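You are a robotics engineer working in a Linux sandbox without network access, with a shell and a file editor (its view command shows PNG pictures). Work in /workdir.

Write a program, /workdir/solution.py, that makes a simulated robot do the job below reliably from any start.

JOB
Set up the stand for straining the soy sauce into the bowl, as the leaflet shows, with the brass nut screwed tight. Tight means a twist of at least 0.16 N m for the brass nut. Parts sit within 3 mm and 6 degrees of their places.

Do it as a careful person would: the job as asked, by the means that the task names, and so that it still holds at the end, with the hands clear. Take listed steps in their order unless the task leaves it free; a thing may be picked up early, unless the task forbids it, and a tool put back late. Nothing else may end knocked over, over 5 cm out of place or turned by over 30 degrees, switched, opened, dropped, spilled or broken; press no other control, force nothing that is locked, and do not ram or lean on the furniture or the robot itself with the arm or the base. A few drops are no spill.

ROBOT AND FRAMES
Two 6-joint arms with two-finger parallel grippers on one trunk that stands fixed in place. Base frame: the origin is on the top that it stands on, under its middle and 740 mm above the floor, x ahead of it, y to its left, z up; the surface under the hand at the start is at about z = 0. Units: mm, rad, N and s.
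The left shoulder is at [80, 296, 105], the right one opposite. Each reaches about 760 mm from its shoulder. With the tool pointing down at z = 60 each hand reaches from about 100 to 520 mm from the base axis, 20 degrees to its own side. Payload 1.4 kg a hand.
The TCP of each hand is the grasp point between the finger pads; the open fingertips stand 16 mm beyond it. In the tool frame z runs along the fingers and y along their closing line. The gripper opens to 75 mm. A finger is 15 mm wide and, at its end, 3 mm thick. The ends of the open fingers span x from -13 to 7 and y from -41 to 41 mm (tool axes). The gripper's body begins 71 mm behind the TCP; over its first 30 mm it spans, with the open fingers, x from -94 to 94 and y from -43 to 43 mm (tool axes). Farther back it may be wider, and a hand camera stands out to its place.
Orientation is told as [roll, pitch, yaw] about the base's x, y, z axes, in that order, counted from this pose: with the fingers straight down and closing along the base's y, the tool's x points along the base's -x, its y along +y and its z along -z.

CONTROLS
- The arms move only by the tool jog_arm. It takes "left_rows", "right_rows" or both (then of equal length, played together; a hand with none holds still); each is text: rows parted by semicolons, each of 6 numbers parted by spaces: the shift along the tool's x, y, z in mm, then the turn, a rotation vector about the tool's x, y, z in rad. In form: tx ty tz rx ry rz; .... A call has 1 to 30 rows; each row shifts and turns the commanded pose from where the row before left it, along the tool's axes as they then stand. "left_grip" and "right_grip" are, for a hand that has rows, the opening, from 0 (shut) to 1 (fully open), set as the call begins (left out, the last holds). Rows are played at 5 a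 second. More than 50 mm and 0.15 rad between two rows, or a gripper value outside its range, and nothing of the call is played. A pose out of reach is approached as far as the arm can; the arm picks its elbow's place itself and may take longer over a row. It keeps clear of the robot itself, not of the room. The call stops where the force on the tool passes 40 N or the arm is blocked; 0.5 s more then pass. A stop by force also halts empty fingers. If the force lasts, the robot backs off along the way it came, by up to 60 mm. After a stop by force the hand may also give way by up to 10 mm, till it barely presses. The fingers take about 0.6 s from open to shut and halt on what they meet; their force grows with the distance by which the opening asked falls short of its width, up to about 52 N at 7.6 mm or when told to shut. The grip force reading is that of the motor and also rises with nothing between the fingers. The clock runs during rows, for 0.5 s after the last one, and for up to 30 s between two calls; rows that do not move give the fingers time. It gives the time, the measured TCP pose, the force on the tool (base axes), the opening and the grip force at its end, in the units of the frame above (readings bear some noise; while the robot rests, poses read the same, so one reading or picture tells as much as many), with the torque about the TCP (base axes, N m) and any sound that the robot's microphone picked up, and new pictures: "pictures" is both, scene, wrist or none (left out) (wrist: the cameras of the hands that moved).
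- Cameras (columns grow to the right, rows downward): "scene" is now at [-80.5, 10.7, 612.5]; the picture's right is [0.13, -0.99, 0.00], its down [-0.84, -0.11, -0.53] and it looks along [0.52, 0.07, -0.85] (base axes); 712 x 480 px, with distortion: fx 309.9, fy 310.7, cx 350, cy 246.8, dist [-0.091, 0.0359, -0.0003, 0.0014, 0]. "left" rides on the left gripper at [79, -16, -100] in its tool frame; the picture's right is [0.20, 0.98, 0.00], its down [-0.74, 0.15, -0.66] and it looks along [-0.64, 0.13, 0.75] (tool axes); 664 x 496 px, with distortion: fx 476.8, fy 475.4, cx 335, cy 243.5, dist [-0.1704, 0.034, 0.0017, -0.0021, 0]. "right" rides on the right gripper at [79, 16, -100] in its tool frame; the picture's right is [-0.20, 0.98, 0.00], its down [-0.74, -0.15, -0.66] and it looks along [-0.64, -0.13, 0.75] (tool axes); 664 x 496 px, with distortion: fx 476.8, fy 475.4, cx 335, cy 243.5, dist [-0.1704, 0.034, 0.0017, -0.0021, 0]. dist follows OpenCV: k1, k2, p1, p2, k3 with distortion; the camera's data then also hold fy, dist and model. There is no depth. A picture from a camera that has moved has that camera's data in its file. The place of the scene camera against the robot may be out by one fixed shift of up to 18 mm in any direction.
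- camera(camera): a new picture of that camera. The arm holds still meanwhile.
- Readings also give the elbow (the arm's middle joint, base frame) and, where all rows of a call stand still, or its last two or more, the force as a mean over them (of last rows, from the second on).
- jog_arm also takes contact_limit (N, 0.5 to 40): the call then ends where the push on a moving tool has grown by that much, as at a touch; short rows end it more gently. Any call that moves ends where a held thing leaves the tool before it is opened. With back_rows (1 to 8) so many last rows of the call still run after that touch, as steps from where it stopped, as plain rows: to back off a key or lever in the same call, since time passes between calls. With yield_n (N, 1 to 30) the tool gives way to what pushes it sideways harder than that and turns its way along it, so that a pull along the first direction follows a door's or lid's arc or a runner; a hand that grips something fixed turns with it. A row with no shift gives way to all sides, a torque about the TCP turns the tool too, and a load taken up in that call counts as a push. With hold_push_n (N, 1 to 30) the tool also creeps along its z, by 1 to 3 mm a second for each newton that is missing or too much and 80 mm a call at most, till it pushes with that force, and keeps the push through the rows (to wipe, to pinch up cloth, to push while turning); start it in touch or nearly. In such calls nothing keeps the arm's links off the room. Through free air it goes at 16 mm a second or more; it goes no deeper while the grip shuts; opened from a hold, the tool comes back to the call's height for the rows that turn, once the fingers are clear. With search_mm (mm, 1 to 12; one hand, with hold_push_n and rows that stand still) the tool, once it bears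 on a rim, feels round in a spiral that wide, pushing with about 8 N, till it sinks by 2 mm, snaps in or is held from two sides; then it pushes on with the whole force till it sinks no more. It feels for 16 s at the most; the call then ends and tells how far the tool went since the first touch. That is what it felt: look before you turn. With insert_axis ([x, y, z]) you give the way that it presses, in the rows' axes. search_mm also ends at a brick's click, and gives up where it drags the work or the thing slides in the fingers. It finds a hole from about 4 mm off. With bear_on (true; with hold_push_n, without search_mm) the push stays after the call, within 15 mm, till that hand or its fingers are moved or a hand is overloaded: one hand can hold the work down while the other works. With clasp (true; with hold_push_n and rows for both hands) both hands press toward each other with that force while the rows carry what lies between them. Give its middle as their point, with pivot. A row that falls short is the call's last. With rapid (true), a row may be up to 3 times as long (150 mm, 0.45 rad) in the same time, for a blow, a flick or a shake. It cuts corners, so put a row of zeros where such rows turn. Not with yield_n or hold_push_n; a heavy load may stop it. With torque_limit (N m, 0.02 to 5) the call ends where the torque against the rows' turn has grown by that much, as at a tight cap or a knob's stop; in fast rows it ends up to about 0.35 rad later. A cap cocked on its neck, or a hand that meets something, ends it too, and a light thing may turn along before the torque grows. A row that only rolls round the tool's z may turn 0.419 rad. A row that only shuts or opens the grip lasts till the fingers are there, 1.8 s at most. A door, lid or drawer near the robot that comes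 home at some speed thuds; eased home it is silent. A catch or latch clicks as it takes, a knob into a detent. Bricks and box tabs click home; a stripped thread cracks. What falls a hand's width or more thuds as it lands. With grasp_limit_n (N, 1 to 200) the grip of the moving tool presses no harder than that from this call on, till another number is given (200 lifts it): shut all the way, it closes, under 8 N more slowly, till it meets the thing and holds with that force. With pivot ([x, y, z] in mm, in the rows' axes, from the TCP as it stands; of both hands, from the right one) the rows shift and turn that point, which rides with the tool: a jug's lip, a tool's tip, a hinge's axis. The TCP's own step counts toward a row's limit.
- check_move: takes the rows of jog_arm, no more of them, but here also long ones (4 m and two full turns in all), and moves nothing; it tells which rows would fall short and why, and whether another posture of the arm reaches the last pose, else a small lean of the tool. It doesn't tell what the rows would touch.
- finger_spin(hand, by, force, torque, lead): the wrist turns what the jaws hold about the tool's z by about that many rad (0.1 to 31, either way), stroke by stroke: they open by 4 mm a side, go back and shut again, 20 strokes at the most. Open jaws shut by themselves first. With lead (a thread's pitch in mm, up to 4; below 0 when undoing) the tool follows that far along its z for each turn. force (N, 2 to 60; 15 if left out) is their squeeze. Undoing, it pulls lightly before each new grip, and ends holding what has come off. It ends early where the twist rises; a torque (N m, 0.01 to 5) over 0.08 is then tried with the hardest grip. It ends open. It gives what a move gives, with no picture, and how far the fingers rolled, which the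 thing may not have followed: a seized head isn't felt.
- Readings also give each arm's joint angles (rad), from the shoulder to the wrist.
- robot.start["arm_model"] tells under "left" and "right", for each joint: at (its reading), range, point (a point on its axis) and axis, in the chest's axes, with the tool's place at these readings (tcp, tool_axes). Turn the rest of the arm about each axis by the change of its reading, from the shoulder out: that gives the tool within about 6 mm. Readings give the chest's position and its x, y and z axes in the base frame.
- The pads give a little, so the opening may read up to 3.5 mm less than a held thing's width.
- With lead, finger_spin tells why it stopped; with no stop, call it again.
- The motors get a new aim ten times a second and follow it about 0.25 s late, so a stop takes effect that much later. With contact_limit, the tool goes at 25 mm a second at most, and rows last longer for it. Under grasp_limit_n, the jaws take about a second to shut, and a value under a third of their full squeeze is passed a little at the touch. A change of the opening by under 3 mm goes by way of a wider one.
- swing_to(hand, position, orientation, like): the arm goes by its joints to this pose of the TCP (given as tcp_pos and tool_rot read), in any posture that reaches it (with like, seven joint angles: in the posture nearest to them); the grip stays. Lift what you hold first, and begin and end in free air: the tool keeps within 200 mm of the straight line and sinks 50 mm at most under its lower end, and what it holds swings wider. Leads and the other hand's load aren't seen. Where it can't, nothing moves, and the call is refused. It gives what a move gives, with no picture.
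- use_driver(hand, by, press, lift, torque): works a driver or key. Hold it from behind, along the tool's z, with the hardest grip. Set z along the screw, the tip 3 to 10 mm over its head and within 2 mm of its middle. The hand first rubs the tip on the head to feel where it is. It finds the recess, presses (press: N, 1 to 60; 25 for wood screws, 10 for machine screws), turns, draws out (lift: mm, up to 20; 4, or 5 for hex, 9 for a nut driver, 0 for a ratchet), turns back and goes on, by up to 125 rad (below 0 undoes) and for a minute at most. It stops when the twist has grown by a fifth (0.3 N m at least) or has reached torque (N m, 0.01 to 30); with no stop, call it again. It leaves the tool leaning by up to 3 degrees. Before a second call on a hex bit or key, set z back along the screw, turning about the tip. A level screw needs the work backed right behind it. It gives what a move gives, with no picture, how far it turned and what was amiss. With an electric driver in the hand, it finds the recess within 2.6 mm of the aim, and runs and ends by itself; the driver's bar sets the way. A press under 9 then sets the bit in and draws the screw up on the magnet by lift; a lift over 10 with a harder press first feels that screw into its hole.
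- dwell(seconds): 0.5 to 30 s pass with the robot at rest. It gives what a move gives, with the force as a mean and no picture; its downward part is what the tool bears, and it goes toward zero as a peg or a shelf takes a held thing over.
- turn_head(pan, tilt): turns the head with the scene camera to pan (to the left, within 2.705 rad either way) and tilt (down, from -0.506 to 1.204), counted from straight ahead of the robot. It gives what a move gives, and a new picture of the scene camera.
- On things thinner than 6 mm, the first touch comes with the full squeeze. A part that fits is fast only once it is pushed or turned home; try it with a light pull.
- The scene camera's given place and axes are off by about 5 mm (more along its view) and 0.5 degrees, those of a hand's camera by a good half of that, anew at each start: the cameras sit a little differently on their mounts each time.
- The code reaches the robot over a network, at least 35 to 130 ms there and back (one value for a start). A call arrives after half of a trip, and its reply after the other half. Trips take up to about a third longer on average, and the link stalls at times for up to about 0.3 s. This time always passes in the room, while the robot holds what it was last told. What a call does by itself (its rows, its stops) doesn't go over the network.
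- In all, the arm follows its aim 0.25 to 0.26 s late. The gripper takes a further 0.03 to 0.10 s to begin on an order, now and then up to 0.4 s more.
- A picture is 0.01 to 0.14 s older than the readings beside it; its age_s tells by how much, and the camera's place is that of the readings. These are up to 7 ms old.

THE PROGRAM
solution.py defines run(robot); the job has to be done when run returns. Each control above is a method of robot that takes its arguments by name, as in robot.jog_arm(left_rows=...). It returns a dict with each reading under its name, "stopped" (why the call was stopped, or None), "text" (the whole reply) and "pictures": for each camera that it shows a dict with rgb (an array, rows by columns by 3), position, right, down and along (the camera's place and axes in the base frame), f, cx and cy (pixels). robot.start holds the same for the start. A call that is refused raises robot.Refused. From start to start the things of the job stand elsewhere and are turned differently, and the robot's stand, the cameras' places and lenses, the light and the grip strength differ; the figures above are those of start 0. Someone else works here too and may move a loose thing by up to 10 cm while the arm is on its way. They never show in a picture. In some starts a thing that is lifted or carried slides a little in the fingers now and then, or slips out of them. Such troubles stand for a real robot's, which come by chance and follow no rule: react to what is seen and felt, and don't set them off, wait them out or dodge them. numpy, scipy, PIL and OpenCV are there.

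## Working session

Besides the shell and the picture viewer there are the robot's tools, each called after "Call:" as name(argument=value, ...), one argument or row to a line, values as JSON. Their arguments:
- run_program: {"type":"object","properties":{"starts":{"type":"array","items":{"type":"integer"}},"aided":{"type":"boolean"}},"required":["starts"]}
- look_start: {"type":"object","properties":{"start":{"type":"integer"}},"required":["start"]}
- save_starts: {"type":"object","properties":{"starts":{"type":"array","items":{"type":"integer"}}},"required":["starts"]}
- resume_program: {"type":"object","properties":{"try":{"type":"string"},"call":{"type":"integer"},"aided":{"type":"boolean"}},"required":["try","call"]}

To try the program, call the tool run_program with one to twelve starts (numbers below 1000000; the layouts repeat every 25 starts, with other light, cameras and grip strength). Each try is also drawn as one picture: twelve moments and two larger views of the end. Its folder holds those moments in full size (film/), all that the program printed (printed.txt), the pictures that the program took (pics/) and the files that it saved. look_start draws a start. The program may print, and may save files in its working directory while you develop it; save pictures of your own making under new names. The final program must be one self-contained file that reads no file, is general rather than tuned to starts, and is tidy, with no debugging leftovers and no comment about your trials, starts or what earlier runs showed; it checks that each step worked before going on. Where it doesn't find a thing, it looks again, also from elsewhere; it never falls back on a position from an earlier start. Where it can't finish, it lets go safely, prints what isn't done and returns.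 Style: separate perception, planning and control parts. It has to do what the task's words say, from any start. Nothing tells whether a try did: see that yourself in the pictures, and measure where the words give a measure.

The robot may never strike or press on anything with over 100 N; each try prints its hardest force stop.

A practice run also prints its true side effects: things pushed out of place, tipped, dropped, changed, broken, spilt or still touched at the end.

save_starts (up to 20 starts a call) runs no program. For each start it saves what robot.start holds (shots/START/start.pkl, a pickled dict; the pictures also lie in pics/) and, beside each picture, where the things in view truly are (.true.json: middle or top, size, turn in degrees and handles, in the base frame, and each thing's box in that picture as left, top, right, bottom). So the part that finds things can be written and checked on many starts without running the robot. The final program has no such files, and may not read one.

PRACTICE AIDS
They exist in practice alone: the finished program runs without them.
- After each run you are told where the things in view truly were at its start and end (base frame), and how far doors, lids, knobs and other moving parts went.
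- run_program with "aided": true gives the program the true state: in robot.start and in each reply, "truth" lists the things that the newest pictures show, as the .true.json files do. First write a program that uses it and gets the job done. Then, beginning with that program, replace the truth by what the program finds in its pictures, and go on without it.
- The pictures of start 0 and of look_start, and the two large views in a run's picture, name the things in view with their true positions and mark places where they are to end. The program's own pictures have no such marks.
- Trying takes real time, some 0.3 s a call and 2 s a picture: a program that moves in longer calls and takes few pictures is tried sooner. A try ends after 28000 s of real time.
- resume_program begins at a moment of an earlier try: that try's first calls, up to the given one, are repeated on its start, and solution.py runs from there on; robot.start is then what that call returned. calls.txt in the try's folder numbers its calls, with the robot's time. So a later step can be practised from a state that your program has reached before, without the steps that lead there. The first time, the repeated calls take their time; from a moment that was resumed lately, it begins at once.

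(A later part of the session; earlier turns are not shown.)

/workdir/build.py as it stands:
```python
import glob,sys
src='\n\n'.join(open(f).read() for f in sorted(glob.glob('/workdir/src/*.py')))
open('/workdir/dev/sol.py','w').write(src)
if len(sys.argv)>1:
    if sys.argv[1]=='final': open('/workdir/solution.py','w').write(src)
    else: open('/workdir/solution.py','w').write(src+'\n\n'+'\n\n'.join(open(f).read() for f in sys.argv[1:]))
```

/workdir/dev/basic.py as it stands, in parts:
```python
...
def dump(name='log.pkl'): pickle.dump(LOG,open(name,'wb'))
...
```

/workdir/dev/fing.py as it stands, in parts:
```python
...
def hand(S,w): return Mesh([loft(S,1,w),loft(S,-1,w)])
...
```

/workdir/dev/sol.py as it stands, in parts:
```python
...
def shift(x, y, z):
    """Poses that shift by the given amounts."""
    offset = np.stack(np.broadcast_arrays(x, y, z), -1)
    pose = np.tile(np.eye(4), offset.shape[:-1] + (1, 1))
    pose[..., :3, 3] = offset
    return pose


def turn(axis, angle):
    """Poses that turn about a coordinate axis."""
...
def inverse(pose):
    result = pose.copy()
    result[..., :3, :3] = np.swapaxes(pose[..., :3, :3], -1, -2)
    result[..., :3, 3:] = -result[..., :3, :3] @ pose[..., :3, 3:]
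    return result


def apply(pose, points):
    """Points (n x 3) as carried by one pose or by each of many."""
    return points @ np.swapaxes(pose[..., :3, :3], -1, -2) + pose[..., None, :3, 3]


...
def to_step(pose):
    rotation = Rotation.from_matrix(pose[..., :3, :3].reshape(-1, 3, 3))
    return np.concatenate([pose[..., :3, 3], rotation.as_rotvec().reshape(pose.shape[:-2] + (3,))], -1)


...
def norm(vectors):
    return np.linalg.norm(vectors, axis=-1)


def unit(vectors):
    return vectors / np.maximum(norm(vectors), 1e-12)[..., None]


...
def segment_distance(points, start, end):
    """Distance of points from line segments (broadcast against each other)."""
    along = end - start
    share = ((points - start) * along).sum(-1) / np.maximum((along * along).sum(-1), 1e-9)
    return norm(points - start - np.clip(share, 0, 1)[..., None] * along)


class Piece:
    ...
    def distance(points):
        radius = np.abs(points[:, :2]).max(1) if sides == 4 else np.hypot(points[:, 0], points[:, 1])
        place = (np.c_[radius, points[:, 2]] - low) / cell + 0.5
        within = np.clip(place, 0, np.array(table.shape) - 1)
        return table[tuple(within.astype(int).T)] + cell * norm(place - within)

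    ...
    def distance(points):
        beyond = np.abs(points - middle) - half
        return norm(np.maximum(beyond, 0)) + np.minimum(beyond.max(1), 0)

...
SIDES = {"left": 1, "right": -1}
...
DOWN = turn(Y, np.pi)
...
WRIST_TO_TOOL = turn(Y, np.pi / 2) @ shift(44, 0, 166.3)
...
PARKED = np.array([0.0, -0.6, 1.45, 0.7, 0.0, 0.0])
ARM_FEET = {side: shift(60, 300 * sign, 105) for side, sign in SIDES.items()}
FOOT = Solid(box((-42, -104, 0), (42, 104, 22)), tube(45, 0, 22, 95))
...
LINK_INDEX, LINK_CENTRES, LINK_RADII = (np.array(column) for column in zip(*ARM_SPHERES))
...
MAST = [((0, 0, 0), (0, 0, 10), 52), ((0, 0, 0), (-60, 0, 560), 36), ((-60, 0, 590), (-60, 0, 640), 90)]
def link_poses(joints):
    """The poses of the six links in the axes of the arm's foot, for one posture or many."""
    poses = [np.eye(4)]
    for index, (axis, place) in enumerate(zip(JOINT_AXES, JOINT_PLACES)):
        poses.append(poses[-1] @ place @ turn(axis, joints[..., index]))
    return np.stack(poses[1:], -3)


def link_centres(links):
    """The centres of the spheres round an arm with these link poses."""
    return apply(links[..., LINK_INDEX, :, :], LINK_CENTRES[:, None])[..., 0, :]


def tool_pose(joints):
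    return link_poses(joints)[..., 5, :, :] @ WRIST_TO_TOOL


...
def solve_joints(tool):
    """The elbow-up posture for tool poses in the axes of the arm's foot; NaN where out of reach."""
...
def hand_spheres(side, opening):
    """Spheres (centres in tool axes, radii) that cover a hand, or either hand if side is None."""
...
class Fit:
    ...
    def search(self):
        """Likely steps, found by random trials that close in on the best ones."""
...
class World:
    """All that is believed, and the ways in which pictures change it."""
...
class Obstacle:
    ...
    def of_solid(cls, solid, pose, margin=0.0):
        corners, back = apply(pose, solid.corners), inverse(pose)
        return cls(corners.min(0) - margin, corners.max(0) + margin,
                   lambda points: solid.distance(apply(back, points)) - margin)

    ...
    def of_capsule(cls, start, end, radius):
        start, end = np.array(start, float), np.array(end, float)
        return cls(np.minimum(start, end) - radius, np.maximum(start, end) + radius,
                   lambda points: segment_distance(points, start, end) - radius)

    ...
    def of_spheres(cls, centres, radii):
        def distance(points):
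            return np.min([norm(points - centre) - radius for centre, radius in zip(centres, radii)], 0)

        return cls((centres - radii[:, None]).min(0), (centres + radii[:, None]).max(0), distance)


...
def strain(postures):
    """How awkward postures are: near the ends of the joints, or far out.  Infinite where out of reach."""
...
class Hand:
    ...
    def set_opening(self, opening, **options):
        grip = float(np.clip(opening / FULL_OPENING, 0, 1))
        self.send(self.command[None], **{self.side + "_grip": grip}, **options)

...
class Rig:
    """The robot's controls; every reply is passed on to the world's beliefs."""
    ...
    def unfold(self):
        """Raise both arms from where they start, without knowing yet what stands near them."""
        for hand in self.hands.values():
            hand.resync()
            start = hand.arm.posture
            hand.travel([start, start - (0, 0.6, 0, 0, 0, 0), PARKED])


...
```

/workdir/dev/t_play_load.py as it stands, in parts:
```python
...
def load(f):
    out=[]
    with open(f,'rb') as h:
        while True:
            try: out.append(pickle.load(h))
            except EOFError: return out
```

View /workdir/runs/025_start149/film.png

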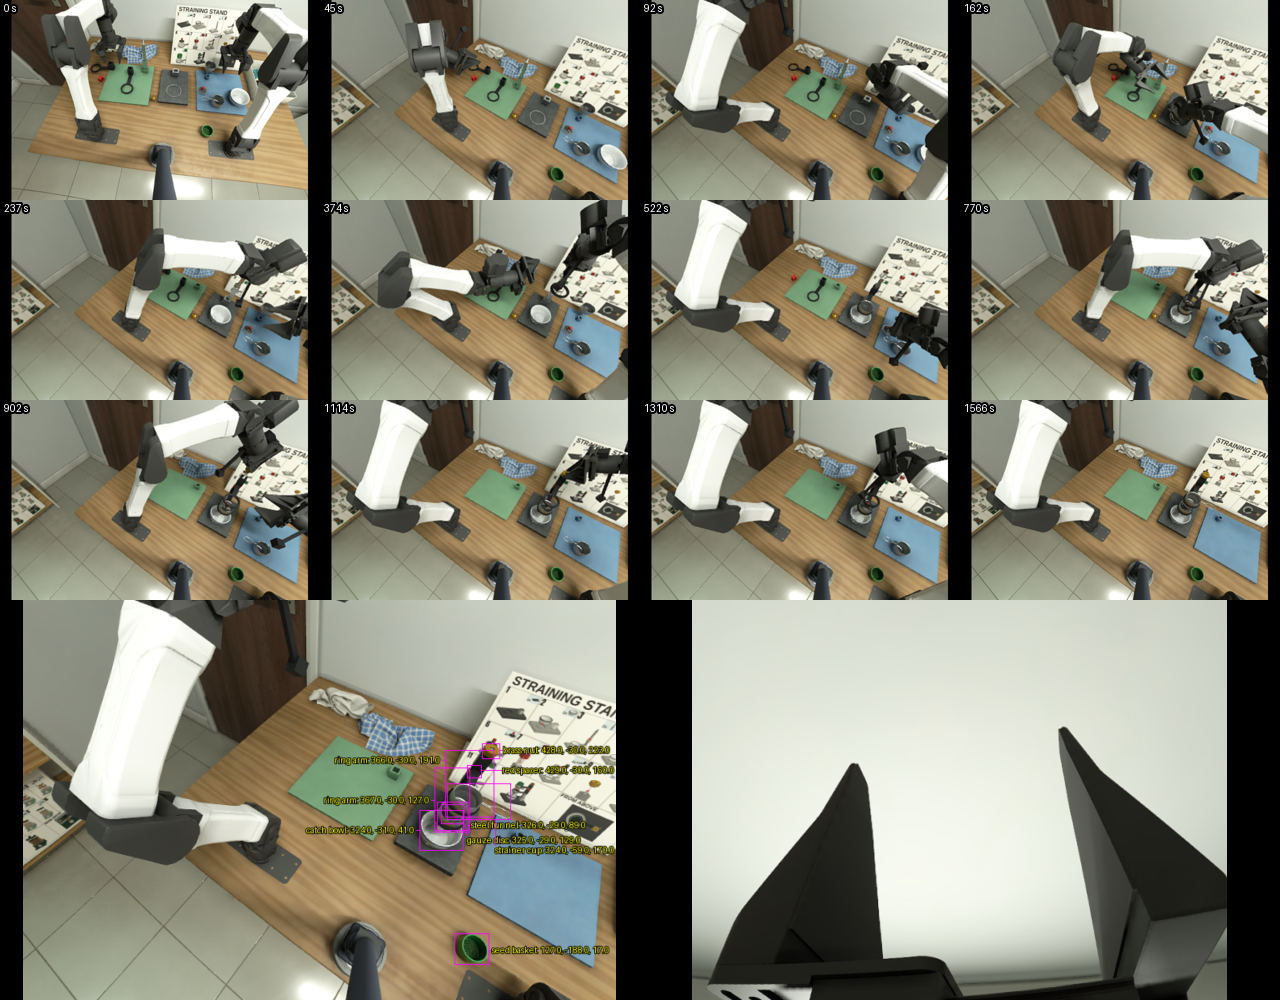

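```bash
cd /workdir; cat > dev/x_guard.py <<'E'
import pickle
def run(robot):
    world=World(); rig=Rig(robot,world); rig.unfold(); rng=np.random.default_rng(1); out=[]
    def gap(side,q,op):
        links=ARM_FEET[side]@link_poses(q); c,r=hand_spheres(side,op)
        c=np.vstack([link_centres(links)[7:],apply(links[5]@WRIST_TO_TOOL,c)]); r=np.r_[LINK_RADII[7:],r]
        return min((o.distance(c)-r).min() for o in OBS[side])
    OBS={}
    for side in SIDES:
        other=rig.other(rig.hands[side]); l=ARM_FEET[other.side]@link_poses(other.command)
        OBS[side]=[Obstacle.of_capsule(*c) for c in MAST]+[Obstacle.of_solid(FOOT,shift(*f[:2,3],0)) for f in ARM_FEET.values()]+[Obstacle.of_spheres(link_centres(l),LINK_RADII)]
    for k in range(900):
        side='left' if k<600 else 'right'; hand=rig.hands[side]; sg=SIDES[side]
        if k%150==0: op=[75,40][(k//150)%2]; hand.set_opening(op)
        while True:
            centre=[(0,0),(60,-300*sg),(60,-300*sg),(60,300*sg)][rng.integers(4)]
            a=rng.uniform(-2,2); d=rng.uniform(50,190); p=np.r_[centre[0]+d*np.cos(a),centre[1]+d*np.sin(a),rng.uniform(5,70)]
            tool=shift(*p)@turn(Z,rng.uniform(-np.pi,np.pi))@turn(Y,rng.uniform(-1.1,.4))@turn(X,rng.normal()*.1)@DOWN
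            back=shift(*rng.normal(size=2)*30,rng.uniform(30,90))@tool@shift(0,0,-rng.uniform(0,60))
            q=solve_joints(inverse(ARM_FEET[side])@np.array([back,tool]))
            if not np.isfinite(strain(q)).all(): continue
            if not(-25<gap(side,q[1],op)<15 and gap(side,q[0],op)>45): continue
            mid=np.r_[q[0][0],PARKED[1:]]; path=np.vstack([np.linspace(hand.command,mid,5),np.linspace(mid,q[0],9)[1:]])
            if min(gap(side,x,op) for x in path)>30: break
        poses=tool_pose(np.vstack([path,q[1]]))
        rows=';'.join(' '.join(f'{v:.5f}' for v in r) for r in to_step(inverse(poses[:-1])@poses[1:]))
        try: t=robot.check_move(**{side+'_rows':rows})['text']
        except robot.Refused as e: t='REFUSED '+str(e)
        out.append(dict(side=side,op=op,back=back,tool=tool,text=t,other=rig.other(hand).command))
        if k<4: print(t)
    pickle.dump(out,open('guard.pkl','wb'))
E
python3 build.py dev/x_guard.py
```

```text
(no output)
```

Call:
run_program(
  starts=[0],
)

```text
start 0: the program ran to its end; ended at 169 s after 910 calls; force stops 0; side effects: none; picture: runs/026_start0/film.png
truly, at the start (base frame, mm): catch bowl middle [133.0, -111.0, 21.0], turned -105.0 degrees; square post middle [450.0, 235.0, 113.0], turned -90.0 degrees; ring arm middle [359.0, 466.0, 29.0], turned 22.0 degrees; steel funnel middle [465.0, -66.0, 47.0], turned 143.0 degrees; gauze disc middle [451.0, -296.0, 24.0], turned 18.0 degrees; red spacer middle [496.0, 170.0, 10.0], turned -70.0 degrees; ring arm middle [363.0, 315.0, 30.0], turned -90.0 degrees; strainer cup middle [280.0, -116.0, 30.0], turned 90.0 degrees; seed basket middle [240.0, -355.0, 17.0], turned -18.0 degrees; brass nut middle [240.0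, 325.0, 17.0], turned 39.0 degrees; teal t-shirt middle [437.0, -435.0, 41.0]; blue board middle [365.0, -180.0, 16.0], turned -90.0 degrees; green board middle [365.0, 320.0, 17.0], turned -90.0 degrees; washing tub middle [445.0, -440.0, 35.0], turned 0.0 degrees; slate base middle [360.0, 70.0, 30.0], turned -90.0 degrees; blue straining cloth middle [591.0, 332.0, 15.0]
truly, at the end (base frame, mm): catch bowl middle [133.0, -111.0, 21.0], turned -105.0 degrees; square post middle [450.0, 235.0, 113.0], turned -90.0 degrees; ring arm middle [359.0, 466.0, 29.0], turned 22.0 degrees; steel funnel middle [465.0, -66.0, 47.0], turned 143.0 degrees; gauze disc middle [451.0, -296.0, 24.0], turned 18.0 degrees; red spacer middle [496.0, 170.0, 10.0], turned -70.0 degrees; ring arm middle [363.0, 315.0, 30.0], turned -90.0 degrees; strainer cup middle [280.0, -116.0, 30.0], turned 90.0 degrees; seed basket middle [240.0, -355.0, 17.0], turned -18.0 degrees; brass nut middle [240.0, 325.0, 17.0], turned 39.0 degrees
left hand would fall short: row 13 (row 13: the arm would meet the robot's body; short by 46.0 mm and 0.0 rad; no clear posture reaches the last pose from here)
left hand would fall short: row 13 (row 13: the arm would meet the robot's body; short by 20.0 mm and 0.0 rad; no clear posture reaches the last pose from here; it does with the tool turned by [-0.157, -0.07, 0.192] rad about the base axes)
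every row is in reach
left hand would fall short: row 13 (row 13: the arm would meet the robot's body; short by 40.0 mm and 0.0 rad; no clear posture reaches the last pose from here; it does with the tool turned by [0.052, 0.244, -0.454] rad about the base axes)
```

```bash
cd /workdir/dev; cat > t_g2.py <<'E'
import pickle,re,collections
from sol import *
import matplotlib; matplotlib.use('Agg'); import matplotlib.pyplot as plt
G=pickle.load(open('../runs/026_start0/guard.pkl','rb'))
S=[];C=collections.Counter()
for g in G:
    t=g['text']
    m=re.search(r'row (\d+): ([^;]*); short by ([\d.]+) mm',t)
    if t.startswith('every'): S.append((g,g['tool'],'free')); C['free']+=1; continue
    if not m: C[t[:60]]+=1; continue
    C[m.group(1),m.group(2)]+=1
    if m.group(1)=='13':
        d=g['back'][:3,3]-g['tool'][:3,3]; S.append((g,shift(*(unit(d)*float(m.group(3))))@g['tool'],m.group(2)))
print(C)
def pts(g,tool):
    side=g['side']; q=solve_joints(inverse(ARM_FEET[side])@tool); links=ARM_FEET[side]@link_poses(q); c,r=hand_spheres(side,g['op'])
    return np.vstack([link_centres(links)[7:],apply(links[5]@WRIST_TO_TOOL,c)]),np.r_[LINK_RADII[7:],r]
if __name__=='__main__':
  R=collections.defaultdict(list)
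  for g,tool,why in S:
    c,r=pts(g,tool); side=g['side']; other='left' if side=='right' else 'right'
    l=ARM_FEET[other]@link_poses(g['other'])
    obs={'foot0':Obstacle.of_capsule(*MAST[0]),'mast':Obstacle.of_capsule(*MAST[1]),'ofoot':Obstacle.of_solid(FOOT,shift(*ARM_FEET[other][:2,3],0)),'own':Obstacle.of_solid(FOOT,shift(*ARM_FEET[side][:2,3],0)),'oarm':Obstacle.of_spheres(link_centres(l)[2:],LINK_RADII[2:])}
    d={k:o.distance(c)-r for k,o in obs.items()}; k=min(d,key=lambda k:d[k].min()); i=d[k].argmin()
    kind='link' if i<10 else 'cam' if i==len(r)-1 else 'finger' if r[i]<3 else 'body'
    R[why,k,kind].append((round(d[k].min()),c[i].round()))
  for k in sorted(R): v=sorted(x[0] for x in R[k]); print(k,len(v),v if len(v)<25 else np.percentile(v,[0,10,25,50,75,90,100]))
  for k in R:
    if k[0]!='free': 
        for x in sorted(R[k],key=lambda x:-x[0])[:4]:
            if x[0]>12: print(k,x)
E
python3 t_g2.py 2>&1 | tail -80
```

```text
Traceback (most recent call last):
  File "/workdir/dev/t_g2.py", line 3, in <module>
    import matplotlib; matplotlib.use('Agg'); import matplotlib.pyplot as plt
    ^^^^^^^^^^^^^^^^^
ModuleNotFoundError: No module named 'matplotlib'
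```

```bash
cd /workdir/dev; sed -i '/matplotlib/d' t_g2.py; python3 t_g2.py 2>&1 | tail -80
```

```text
Counter({('13', "the arm would meet the robot's body"): 658, 'free': 213, ('12', "the arm would meet the robot's body"): 20, ('13', 'the arm would meet the other arm'): 9})
('free', 'foot0', 'cam') 5 [-2, 4, 7, 10, 11]
('free', 'foot0', 'finger') 15 [8, 9, 10, 10, 10, 11, 12, 12, 13, 13, 13, 13, 13, 14, 14]
('free', 'mast', 'body') 6 [-9, -2, 3, 6, 9, 15]
('free', 'mast', 'cam') 13 [-10, -9, -7, -5, 0, 3, 5, 9, 10, 10, 11, 14, 14]
('free', 'mast', 'finger') 29 [-6.  -3.   4.   6.  12.  13.2 15. ]
('free', 'mast', 'link') 5 [2, 7, 9, 14, 14]
('free', 'oarm', 'cam') 2 [1, 14]
('free', 'oarm', 'finger') 26 [-2.    1.    8.25 10.   13.   14.   15.  ]
('free', 'ofoot', 'cam') 2 [-9, 8]
('free', 'ofoot', 'finger') 27 [-2.   0.   5.5  9.  12.  12.4 14. ]
('free', 'own', 'cam') 33 [-13.    0.4   7.   10.   14.   14.   15. ]
('free', 'own', 'finger') 50 [-2.    2.9   5.25  9.5  12.   14.   15.  ]
('the arm would meet the other arm', 'oarm', 'finger') 8 [-5, -5, -5, -2, -2, 0, 13, 15]
('the arm would meet the other arm', 'ofoot', 'cam') 1 [-11]
("the arm would meet the robot's body", 'foot0', 'cam') 3 [-4, -1, 8]
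("the arm would meet the robot's body", 'foot0', 'finger') 15 [5, 8, 8, 9, 9, 11, 12, 12, 12, 13, 14, 14, 15, 15, 16]
("the arm would meet the robot's body", 'mast', 'body') 6 [-11, -3, -1, -1, 5, 53]
("the arm would meet the robot's body", 'mast', 'finger') 26 [-20.   -11.    -7.     3.5    9.75  37.5   61.  ]
("the arm would meet the robot's body", 'mast', 'link') 6 [-14, 6, 39, 54, 55, 61]
("the arm would meet the robot's body", 'oarm', 'body') 1 [-8]
("the arm would meet the robot's body", 'oarm', 'finger') 19 [-1, 0, 1, 2, 3, 9, 10, 11, 13, 13, 17, 19, 19, 22, 23, 27, 29, 35, 35]
("the arm would meet the robot's body", 'ofoot', 'cam') 1 [18]
("the arm would meet the robot's body", 'ofoot', 'finger') 37 [ 2.   4.   9.  20.  30.  34.4 39. ]
("the arm would meet the robot's body", 'own', 'body') 5 [14, 14, 16, 20, 28]
("the arm would meet the robot's body", 'own', 'cam') 241 [ 3. 11. 17. 27. 47. 59. 69.]
("the arm would meet the robot's body", 'own', 'finger') 298 [-10.   14.   22.   28.5  37.   52.   74. ]
("the arm would meet the robot's body", 'own', 'cam') (69, array([ 77., 290., 188.]))
("the arm would meet the robot's body", 'own', 'cam') (69, array([  84., -287.,  189.]))
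("the arm would meet the robot's body", 'own', 'cam') (68, array([  71., -283.,  188.]))
("the arm would meet the robot's body", 'own', 'cam') (68, array([  91., -275.,  188.]))
("the arm would meet the robot's body", 'foot0', 'finger') (16, array([42., 29., 54.]))
("the arm would meet the robot's body", 'foot0', 'finger') (15, array([54., 18., 46.]))
("the arm would meet the robot's body", 'foot0', 'finger') (15, array([29., 46., 49.]))
("the arm would meet the robot's body", 'foot0', 'finger') (14, array([57., -3., 43.]))
("the arm would meet the robot's body", 'ofoot', 'finger') (39, array([  72., -191.,   61.]))
("the arm would meet the robot's body", 'ofoot', 'finger') (38, array([  53., -188.,   59.]))
("the arm would meet the robot's body", 'ofoot', 'finger') (38, array([  53., -205.,   60.]))
("the arm would meet the robot's body", 'ofoot', 'finger') (35, array([ 98., 202.,  57.]))
("the arm would meet the robot's body", 'own', 'finger') (74, array([ 106., -212.,  144.]))
("the arm would meet the robot's body", 'own', 'finger') (69, array([164., 256., 103.]))
("the arm would meet the robot's body", 'own', 'finger') (69, array([143., 224., 105.]))
("the arm would meet the robot's body", 'own', 'finger') (67, array([136., 220., 108.]))
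('the arm would meet the other arm', 'oarm', 'finger') (15, array([ 136., -266.,   93.]))
('the arm would meet the other arm', 'oarm', 'finger') (13, array([ 117., -248.,   95.]))
("the arm would meet the robot's body", 'mast', 'finger') (61, array([ 28., -88., 169.]))
("the arm would meet the robot's body", 'mast', 'finger') (48, array([ 29., -71., 184.]))
("the arm would meet the robot's body", 'mast', 'finger') (41, array([ 40.,  52., 184.]))
("the arm would meet the robot's body", 'mast', 'finger') (34, array([ -5.,  72., 157.]))
("the arm would meet the robot's body", 'mast', 'link') (61, array([  54., -127.,  285.]))
("the arm would meet the robot's body", 'mast', 'link') (55, array([  35., -130.,  287.]))
("the arm would meet the robot's body", 'mast', 'link') (54, array([  37., -128.,  285.]))
("the arm would meet the robot's body", 'mast', 'link') (39, array([  50., -105.,  258.]))
("the arm would meet the robot's body", 'oarm', 'finger') (35, array([  77., -213.,  115.]))
("the arm would meet the robot's body", 'oarm', 'finger') (35, array([  77., -214.,   96.]))
("the arm would meet the robot's body", 'oarm', 'finger') (29, array([  96., -225.,  136.]))
("the arm would meet the robot's body", 'oarm', 'finger') (27, array([ 100., -228.,   80.]))
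("the arm would meet the robot's body", 'mast', 'body') (53, array([ 19., 102., 219.]))
("the arm would meet the robot's body", 'own', 'body') (28, array([ 97., 224.,  94.]))
("the arm would meet the robot's body", 'own', 'body') (20, array([105., 241., 110.]))
("the arm would meet the robot's body", 'own', 'body') (16, array([133., 293.,  93.]))
("the arm would meet the robot's body", 'own', 'body') (14, array([131., 315.,  87.]))
("the arm would meet the robot's body", 'ofoot', 'cam') (18, array([ 99., 187.,  64.]))
```

```bash
cd /workdir/dev; cat > t_g3.py <<'E'
from t_g2 import *
from scipy.optimize import least_squares
np.set_printoptions(precision=1,suppress=True,linewidth=200)
D=[]
for g,tool,why in S:
    c,r=pts(g,tool); side=g['side']; other='left' if side=='right' else 'right'
    q=solve_joints(inverse(ARM_FEET[side])@tool); l=ARM_FEET[side]@link_poses(q); lo=ARM_FEET[other]@link_poses(g['other'])
    keep=np.r_[np.arange(10),10+np.nonzero((r[10:]>5)|(np.arange(len(r)-10)%1==0))[0]]
    D.append((c[keep],r[keep],l[1,:3,3],l[2,:3,3],lo[1,:3,3],lo[2,:3,3],why!='free'))
n=min(len(d[0]) for d in D); print(set(len(d[0]) for d in D))
P=np.array([d[0] for d in D]); Rr=np.array([d[1] for d in D]); A,B,Ao,Bo=(np.array([d[i] for d in D])[:,None] for i in (2,3,4,5)); blk=np.array([d[6] for d in D])
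F=P.copy(); F[...,0]-=60; F[...,1]=abs(abs(F[...,1])-300)
def boxd(p,lo,hi):
    b=abs(p-(lo+hi)/2)-(hi-lo)/2; return norm(np.maximum(b,0))+np.minimum(b.max(-1),0)
def cyl(p,r,top):
    b=np.stack([norm(p[...,:2])-r,p[...,2]-top],-1); return norm(np.maximum(b,0))+np.minimum(b.max(-1),0)
own=segment_distance(P,A,B)-Rr; own[:,:10]=999; oth=segment_distance(P,Ao,Bo)-Rr
mast=segment_distance(P,np.array([0,0,0.]),np.array([-60,0,560.]))-Rr
names='hx hy top m | r top | r0 top0 | mast | own | oth'
def parts(x):
    return np.stack([(boxd(F,np.array([-x[0],-x[1],-50]),np.array([x[0],x[1],x[2]]))-Rr).min(1)-x[3],(cyl(F,x[4],x[5])-Rr).min(1),(cyl(P,x[6],x[7])-Rr).min(1),mast.min(1)-x[8],own.min(1)-x[9],oth.min(1)-x[10]],1)
def res(x):
    g=parts(x).min(1); return np.where(blk,g,np.minimum(g,0)*2)
for x0 in ([42,104,22,10,50,95,60,40,30,45,45],[36,100,60,5,50,95,60,40,30,45,45]):
    x=least_squares(res,np.array(x0,float),loss='soft_l1',f_scale=2).x; print(names,x,abs(res(x)).mean())
p=parts(x); g=p.min(1); k=p.argmin(1)
for i,nm in enumerate('box cyl foot0 mast own oth'.split()):
    for b in (True,False):
        v=g[(k==i)&(blk==b)]
        if len(v): print(nm,'blocked' if b else 'free',len(v),np.percentile(v,[0,10,50,90,100]))
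for i in np.argsort(-g*blk)[:15]: print(round(g[i]),p[i],S[i][0]['side'],S[i][1][:3,3],S[i][1][:3,2]*10,S[i][0]['text'][-200:][:0], norm(S[i][1][:3,3]-S[i][0]['back'][:3,3]).round())
E
python3 t_g3.py
```

```text
Counter({('13', "the arm would meet the robot's body"): 658, 'free': 213, ('12', "the arm would meet the robot's body"): 20, ('13', 'the arm would meet the other arm'): 9})
{378}
hx hy top m | r top | r0 top0 | mast | own | oth [ 21.1  97.   46.2  13.8  54.4 128.1  55.3  44.6  25.9  30.1  48.8] 3.932488738389948
hx hy top m | r top | r0 top0 | mast | own | oth [ 32.9 109.3  61.   -1.8  27.1 100.3  55.2  44.4  26.6  36.3  48.7] 3.79983044741412
box blocked 223 [-21.2  -4.7   0.5   7.8  17. ]
box free 99 [-11.7  -1.6   4.   16.5  21.3]
foot0 blocked 32 [-11.1  -0.3   1.1   2.9   6.1]
foot0 free 46 [-8.4 -0.9  4.7 13.7 16.9]
mast blocked 12 [-11.   -7.5   1.6   8.1  10.6]
mast free 22 [-1.   0.8 13.  23.3 23.8]
own blocked 386 [-14.8  -9.4   0.3   9.5  12.3]
own free 21 [-5.3 -2.3  5.5 11.7 15.6]
oth blocked 14 [-8.1 -2.5  0.9  8.4 11.1]
oth free 25 [-2.   0.9 13.  17.4 18. ]
17 [ 17.   56.4 171.3  98.9 232.6  23.2] left [ 133.4 -237.5   52.9] [-6.2 -4.7 -6.3]  85.0
15 [ 14.7  49.9 100.1 107.1 253.   27.8] left [  96.4 -198.9   41.1] [-7.1 -5.  -5. ]  93.0
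14 [ 13.5  61.9 160.  102.3 241.7  27.4] left [ 139.9 -245.6   30.4] [-6.4 -5.  -5.9]  120.0
13 [ 12.8  59.3 132.3 116.4 274.4  37.7] left [ 146.5 -228.6   66.9] [-3.7 -7.7 -5.2]  88.0
12 [ 37.8  39.  241.9 216.8  12.3 494.8] right [ 187.  -371.7   32.7] [-0.7 -1.6 -9.9]  46.0
12 [ 12.2  73.  123.2 113.9 268.1  49.2] left [ 146.4 -213.1   58.2] [-3.5 -6.9 -6.4]  56.0
12 [ 12.   37.4 110.9  87.4 271.1  18.4] left [ 107.7 -238.5   87.1] [-3.2 -7.3 -6.1]  68.0
12 [ 12.   47.2 315.7 194.6  17.1 473.6] right [ 121.4 -409.8   72. ] [-2.8 -1.  -9.5]  63.0
11 [ 30.1  41.  160.1 165.3  11.5 387.1] left [153.8 226.2  43.2] [ -0.2  -0.9 -10. ]  95.0
11 [ 39.6  40.5 171.9 180.6  11.4 402.1] left [166.2 246.9  46.2] [  0.5  -0.3 -10. ]  96.0
11 [ 11.4  55.5 293.9 171.4  27.9 448.8] left [145.  373.2  66.5] [ 0.2 -1.8 -9.8]  64.0
11 [ 28.7  40.8 246.  105.6  11.3 383.3] left [130.5 366.4 105.2] [ 0.2  1.  -9.9]  35.0
11 [ 12.6  49.9  92.3  87.6 231.8  11.1] right [100.  173.4  44.4] [-5.   3.1 -8.1]  90.0
11 [ 24.3  41.2 257.  116.9  11.1 394.8] left [ 71.7 449.7  85.3] [-2.1  1.6 -9.6]  37.0
11 [ 15.8  41.7 115.2  99.1  11.  332.8] right [  98.8 -152.8   82.9] [-2.9  1.8 -9.4]  40.0
```

```bash
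cd /workdir/dev; ls -t | head -50; cat t_cup.py | head -40; cat mkres.py x_r.py x_f.py
```

```text
t_g3.py
t_g2.py
sol.py
x_guard.py
t_guard.py
t_short.py
t_sup.py
t_cup.py
refit.py
zoom.py
x_dev.py
x_ck.py
x_f.py
x_r.py
t_nr.py
x_t.py
log.txt
rec.pkl
t_st.py
x_n.py
mkres.py
x_a.py
t_plan.py
t_bowl3.py
t_bowl2.py
t_bowl.py
t_ekf.py
tru.py
ed.py
calls.py
show.py
t_rd.py
t_play_load.py
t_play2.py
t_play.py
x_play.py
t_fr3.py
t_fr2.py
x_ctl.py
t_fr.py
t_find.py
d.py
t_find2.py
t_col.py
t_kin.py
fing.pkl
fing.py
err2.py
ba1.pkl
err.py
from show import *
def fake(run,n):
    run=rundir(run); R=load(run+'/rec.pkl'); M=picmap(run,R); key=[k for k in M if k[0]==n][0]; v=View(pic(run,*M[key])); r=[r for r in R if r['k']=='reg' and r['pic'][0]==n][-1]
    W=World(); W.head.camera=lambda s=None:r['cam']; v.source=W.head; W.recall=lambda v:None; B={}
    for k,p in r['bodies']: B[k]=W.add(KK[k]); B[k].put(None,p,spread(1,.01))
    for s,(t,o) in r['tools'].items(): v.covered|=v.silhouette(finger_solid(o),inverse(r['cam'])@t,3)
    v.covered[415:]=True; v.white=v.daylight(); return W,v,B
if __name__=='__main__':
  for run,n,k in [('024_start101',n,'cup') for n in (585,592,597,599,605,609)]+[('024_start124',400,'nut'),('024_start107',414,'nut'),('024_start107',420,'nut')]:
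    W,v,B=fake(run,n); s=sight(W,v,KK[k],KK[k].centre(B[k].pose())[:2],25,[B[k]]); f=Fit(v,[KK[k].solid],(inverse(v.source.camera())@s.pose)[None],resting_spread(KK[k],s.pose)).solve()
    print(run,n,k,round(s.score,2),KK[k].centre(s.pose),round(tilt_of(s.pose),3),f.support)
  for run,n in (('024_start108',587),('024_start108',615),('024_start108',834),('024_start112',619)):
    W,v,B=fake(run,n); f=Fit(v,[CUP.solid],(inverse(v.source.camera())@B['cup'].pose())[None],spread(3,.08)).solve(); P=v.source.camera()@f.poses[0]; print(n,f.support,P[:3,3]-B['upper arm'].pose()[:3,3],P[:2,2]*1e3)
# python3 dev/mkres.py 017_start0 upper dev/x_n.py  -> solution.py resuming from that checkpoint
import sys,glob,base64,zlib,pickle,os
run=glob.glob(f'/workdir/runs/{sys.argv[1]}*')[0]; raw=open(f'{run}/ck_{sys.argv[2]}.pkl','rb').read()
open('/workdir/dev/x_ck.py','w').write(f'import base64,zlib\nCK=zlib.decompress(base64.b64decode({base64.b64encode(zlib.compress(raw))!r}))\n')
os.system('cd /workdir; python3 build.py dev/x_dev.py dev/x_ck.py '+' '.join(sys.argv[3:]))
print('call',pickle.loads(raw)['n'])
def RUN(robot):
    A=restore(robot,CK); left=STEPS[FROM:]
    try:
        while left: A.complete(left[0]); left.pop(0)
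    except Setback as s: print('Stopped',s)
    A.withdraw((left or STEPS)[0])
FROM=7
```

```bash
cd /workdir/dev; for s in 102 104 106 149 114 118; do echo "#### $s"; grep -E "=====|SETBACK|SEEK|SETDOWN|NO VIEW|RELOCATE.*True|WIGGLE" ../runs/025_start$s/log.txt | cut -c1-150 | grep -v "row fell" | awk '{printf "%s\n",$0}' | head -70; done
```

```text
#### 102
[25 64s] ===== bowl
[43 182s] SEEK cup False
[89 280s] ===== post
[127 355s] WIGGLE 2.5 [ 3.2  2.6 -2.6 -8.1  4.2  4.8]
[134 361s] ===== lower arm
[174 434s] WIGGLE 2.5 [ -2.4   1.5  -5.6 -29.8 -31.7  -2.2]
[181 440s] ===== funnel
[224 509s] ===== gauze disc
[257 578s] WIGGLE 0.8 [  0.6  -1.   -5.6 -15.3   5.   11. ]
[267 588s] ===== spacer
[284 620s] SETDOWN [280. -80.   8.] tilt 0.00
[320 698s] RELOCATE spacer True [  0.    1.5  -3.3 304.7  -0.2   0.6]
[324 705s] RELOCATE spacer True [  -0.     3.6    2.2 -254.5    2.6   -1.4]
[326 711s] RELOCATE spacer True [ -0.    1.3  -2.8 260.5   1.6  -2.6]
[332 730s] WIGGLE 0.8 [-0.9 -1.6 -0.6 12.4 -0.1  8.7]
[336 740s] WIGGLE 2.5 [ 1.   0.1 -0.1  0.9 -1.3 -4.3]
[347 757s] RELOCATE spacer True [ -0.    2.7  -3.8 373.3  -4.5  -2.3]
[351 764s] RELOCATE spacer True [  -0.     3.3    2.6 -273.4    3.1   -2.2]
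[356 780s] WIGGLE 0.8 [ 1.9 -2.1 -0.3 16.4 14.6 -2.2]
[360 790s] WIGGLE 2.5 [ 1.1  1.4 -0.4 -3.6  4.4 -1. ]
[368 801s] RELOCATE spacer True [ -0.    2.6  -3.6 355.3  -2.    3. ]
[371 809s] RELOCATE spacer True [   0.1   -2.2    4.3 -344.8    0.8   -5. ]
[380 833s] WIGGLE 0.8 [ 5.9 -2.6  0.3 10.7 72.2 -6.1]
[381 833s] RELOCATE spacer True [  0.2  -1.5  -3.2 271.1  -7.2   7. ]
[384 845s] WIGGLE 2.5 [ -11.2    1.7   -3.9  -12.6 -271.8   -4.5]
[395 861s] RELOCATE spacer True [ -0.    2.   -3.6 342.6  -3.9  -3.9]
[399 869s] RELOCATE spacer True [  -0.     3.1    2.6 -258.7    2.5   -1.2]
[401 876s] RELOCATE spacer True [ 0.2 -2.8 -0.5 -7.  -6.6  3.6]
[404 887s] WIGGLE 0.8 [-0.4 -0.4  0.1  6.8 49.4  0.8]
[408 897s] WIGGLE 2.5 [-1.6 -0.3 -0.1 -2.7 -1.4 -1.8]
[423 924s] WIGGLE 0.8 [ -4.3  -3.9  -0.3  12.6 -13.1  -6.6]
[427 934s] WIGGLE 2.5 [ 5.6 -1.1  0.4 -2.6 25.8 -1.5]
[441 959s] WIGGLE 0.8 [ 1.7  0.6  0.3  6.1 28.  -1.3]
[446 970s] WIGGLE 2.5 [-0.1  0.2 -0.2  2.9 15.3  6. ]
[449 974s] SETBACK it would not go onto its seat
[451 975s] RELOCATE spacer True [  0.2  -3.2   0.7 -96.1  -3.4   1.4]
[459 988s] RELOCATE spacer True [  0.1  -0.3  -1.7 121.5  -3.2   4.7]
[465 1001s] RELOCATE spacer True [  0.    1.5  -3.7 340.4  -2.4  -1.9]
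[474 1027s] WIGGLE 0.8 [ 0.7 -1.1  0.2 20.2 14.7  0.3]
[478 1037s] WIGGLE 2.5 [  2.    1.1   0.2 -10.    6.    0.2]
[492 1068s] WIGGLE 0.8 [  9.7  -0.3   3.1   5.4 244.5   0.8]
[493 1068s] RELOCATE spacer True [  0.   -0.5   0.3 -28.1  -2.8   0.5]
[497 1082s] WIGGLE 2.5 [-1.4  2.7  0.3  4.2 25.3  1. ]
[498 1082s] RELOCATE spacer True [  0.    1.1  -2.5 241.9  -1.3   0.5]
[503 1093s] RELOCATE spacer True [  -0.     3.5    2.3 -235.2    2.3   -1.3]
[511 1109s] RELOCATE spacer True [   -0.1    -7.5     8.5 -1373.2     6.9     4.2]
[512 1109s] SETBACK the left arm cannot reach so far
[516 1121s] SETDOWN [248. 248.   8.] tilt 0.00
[566 1213s] ===== upper arm
[605 1276s] ===== nut
[783 1736s] SETBACK the left arm was stopped: stopped in row 15 (left hand): the torque grew by the amount asked; the commanded pose is now the measur
[796 1761s] SETBACK the left arm was stopped: stopped in row 4 (left hand): the torque grew by the amount asked; the commanded pose is now the measure
[802 1768s] SETBACK the left arm was stopped: stopped in row 4 (left hand): the torque grew by the amount asked; the commanded pose is now the measure
[809 1778s] ===== cup
[847 1853s] ===== basket
#### 104
[25 71s] ===== bowl
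[47 176s] SEEK cup False
[96 364s] ===== post
[137 436s] ===== lower arm
[179 511s] ===== funnel
[220 599s] ===== gauze disc
[264 696s] SETBACK it seems 5.8 mm and 3 degrees off its seat
[264 696s] SEEKSEAT gauze disc
[266 700s] RELOCATE gauze disc True [  0.7  -0.4   0.4 -19.6 -25.3   1. ]
[268 709s] SEEKSEAT -> True [  0.3   0.1   0.6  -4.  -22.3   0. ]
[270 712s] ===== spacer
[312 788s] ===== upper arm
[323 812s] SETDOWN [309.  224.9   8. ] tilt 0.00
[379 908s] ===== nut
[553 1352s] SETBACK the right arm was stopped: stopped in row 18 (right hand): the torque grew by the amount asked; the commanded pose is now the meas
[566 1380s] SETBACK the right arm was stopped: stopped in row 4 (right hand): the torque grew by the amount asked; the commanded pose is now the measu
[572 1387s] SETBACK the right arm was stopped: stopped in row 4 (right hand): the torque grew by the amount asked; the commanded pose is now the measu
[577 1392s] ===== cup
[611 1462s] ===== basket
[618 1480s] SETBACK swing_to was refused: it found no way there; nothing moved
[649 1521s] SETBACK the basket could not be fitted
#### 106
[25 66s] ===== bowl
[27 72s] SETBACK no free route for the right arm
[27 72s] SETBACK no free route for the right arm
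[74 181s] ===== post
[113 244s] ===== lower arm
[154 312s] ===== funnel
[189 383s] WIGGLE 2.5 [ 0.9  1.1 -0.5 12.7 -1.1 -7.4]
[196 393s] ===== gauze disc
[225 461s] WIGGLE 0.8 [-2.2 -0.9 -5.4  3.3 17.   7.5]
[235 474s] ===== spacer
[275 536s] ===== upper arm
[288 561s] SETBACK the right arm was stopped: stopped in row 11 (right hand): the held thing left the tool; the commanded pose is now the measured one
[298 583s] SETBACK it is not where it was
[343 666s] ===== nut
[359 695s] SETDOWN [296.  24.   8.] tilt 0.00
[542 1123s] SETBACK the right arm was stopped: stopped in row 20 (right hand): the torque grew by the amount asked; the commanded pose is now the meas
[548 1133s] SETBACK the right arm was stopped: stopped in row 4 (right hand): the torque grew by the amount asked; the commanded pose is now the measu
[560 1155s] SETBACK the right arm was stopped: stopped in row 5 (right hand): the torque grew by the amount asked; the commanded pose is now the measu
[565 1160s] ===== cup
[579 1200s] SETBACK it is not where it was
[595 1244s] SETDOWN [342.   91.5   8. ] tilt 0.00
[645 1356s] ===== basket
#### 149
[26 69s] ===== bowl
[79 193s] ===== post
[119 270s] ===== lower arm
[132 299s] SETDOWN [161.8  76.7   0. ] tilt 0.00
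[181 402s] WIGGLE 2.5 [ -1.6  -0.5  -2.9  12.5 -27.1 -22.3]
[188 408s] ===== funnel
[229 501s] ===== gauze disc
[265 586s] WIGGLE 0.8 [-1.  -3.2 -6.4 -9.  24.1 31.2]
[272 600s] WIGGLE 2.5 [  0.6   0.5  -1.2   2.7 -11.7 -40. ]
[281 614s] ===== spacer
[328 701s] ===== upper arm
[371 776s] ===== nut
[382 831s] SETDOWN [322.3 192.   13.1] tilt 0.61
[575 1326s] SETBACK the right arm was stopped: stopped in row 15 (right hand): the torque grew by the amount asked; the commanded pose is now the meas
[588 1354s] SETBACK the right arm was stopped: stopped in row 4 (right hand): the torque grew by the amount asked; the commanded pose is now the measu
[594 1362s] SETBACK the right arm was stopped: stopped in row 4 (right hand): the torque grew by the amount asked; the commanded pose is now the measu
[599 1367s] ===== cup
[610 1392s] SETDOWN [ 330.8 -245.2    8. ] tilt 0.00
[622 1418s] SETBACK it is not where it was
[660 1498s] ===== basket
[700 1560s] SETBACK the basket could not be fitted
#### 114
[25 70s] ===== bowl
[81 185s] ===== post
[116 249s] WIGGLE 0.8 [-0.6  0.4 -7.  -2.1 21.4 -6.2]
[126 258s] ===== lower arm
[166 324s] ===== funnel
[205 399s] ===== gauze disc
[238 471s] WIGGLE 2.5 [ -1.1  -0.4  -1.9  19.  -58.2 -58.3]
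[245 478s] ===== spacer
[287 543s] ===== upper arm
[298 566s] SETDOWN [368.9  19.    8. ] tilt 0.00
[347 652s] ===== nut
[508 1078s] SETBACK the right arm was stopped: stopped in row 18 (right hand): the torque grew by the amount asked; the commanded pose is now the meas
[528 1130s] SETBACK the right arm was stopped: stopped in row 15 (right hand): the torque grew by the amount asked; the commanded pose is now the meas
[534 1139s] SETBACK the right arm was stopped: stopped in row 4 (right hand): the torque grew by the amount asked; the commanded pose is now the measu
[541 1151s] ===== cup
[581 1234s] ===== basket
#### 118
[26 71s] ===== bowl
[74 175s] WIGGLE 2.5 [ 0.2  0.6  0.1  6.3 -7.1  6.2]
[78 184s] WIGGLE 4.5 [ -1.8  -1.9  -0.1 -10.9  10.4  14.7]
[85 190s] ===== post
[124 263s] WIGGLE 2.5 [ 1.7  0.3 -1.1 -3.8  0.8  9.2]
[128 271s] WIGGLE 4.5 [ 0.6  0.1 -0.2  3.9 -9.6 -3.1]
[137 278s] ===== lower arm
[148 302s] SETDOWN [149.   16.9   0. ] tilt 0.00
[201 409s] WIGGLE 2.5 [ -0.1   0.4  -9.8 -27.5  34.1  11.5]
[206 420s] WIGGLE 4.5 [ -0.4   1.8 -12.2 -16.   27.7   3.7]
[213 436s] WIGGLE 2.5 [ -1.   -0.7  -9.9 -21.9  11.9  -9. ]
[218 450s] WIGGLE 4.5 [  0.2   0.6 -10.   -9.6  32.5  -5.3]
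[228 466s] ===== funnel
[266 529s] ===== gauze disc
[307 604s] ===== spacer
[349 677s] ===== upper arm
[396 751s] ===== nut
[581 1193s] SETBACK the right arm was stopped: stopped in row 17 (right hand): the torque grew by the amount asked; the commanded pose is now the meas
[587 1203s] SETBACK the right arm was stopped: stopped in row 5 (right hand): the torque grew by the amount asked; the commanded pose is now the measu
[593 1211s] SETBACK the right arm was stopped: stopped in row 6 (right hand): the torque grew by the amount asked; the commanded pose is now the measu
[598 1217s] ===== cup
[609 1241s] SETDOWN [ 377.  -252.1    8. ] tilt 0.00
[658 1335s] ===== basket
```

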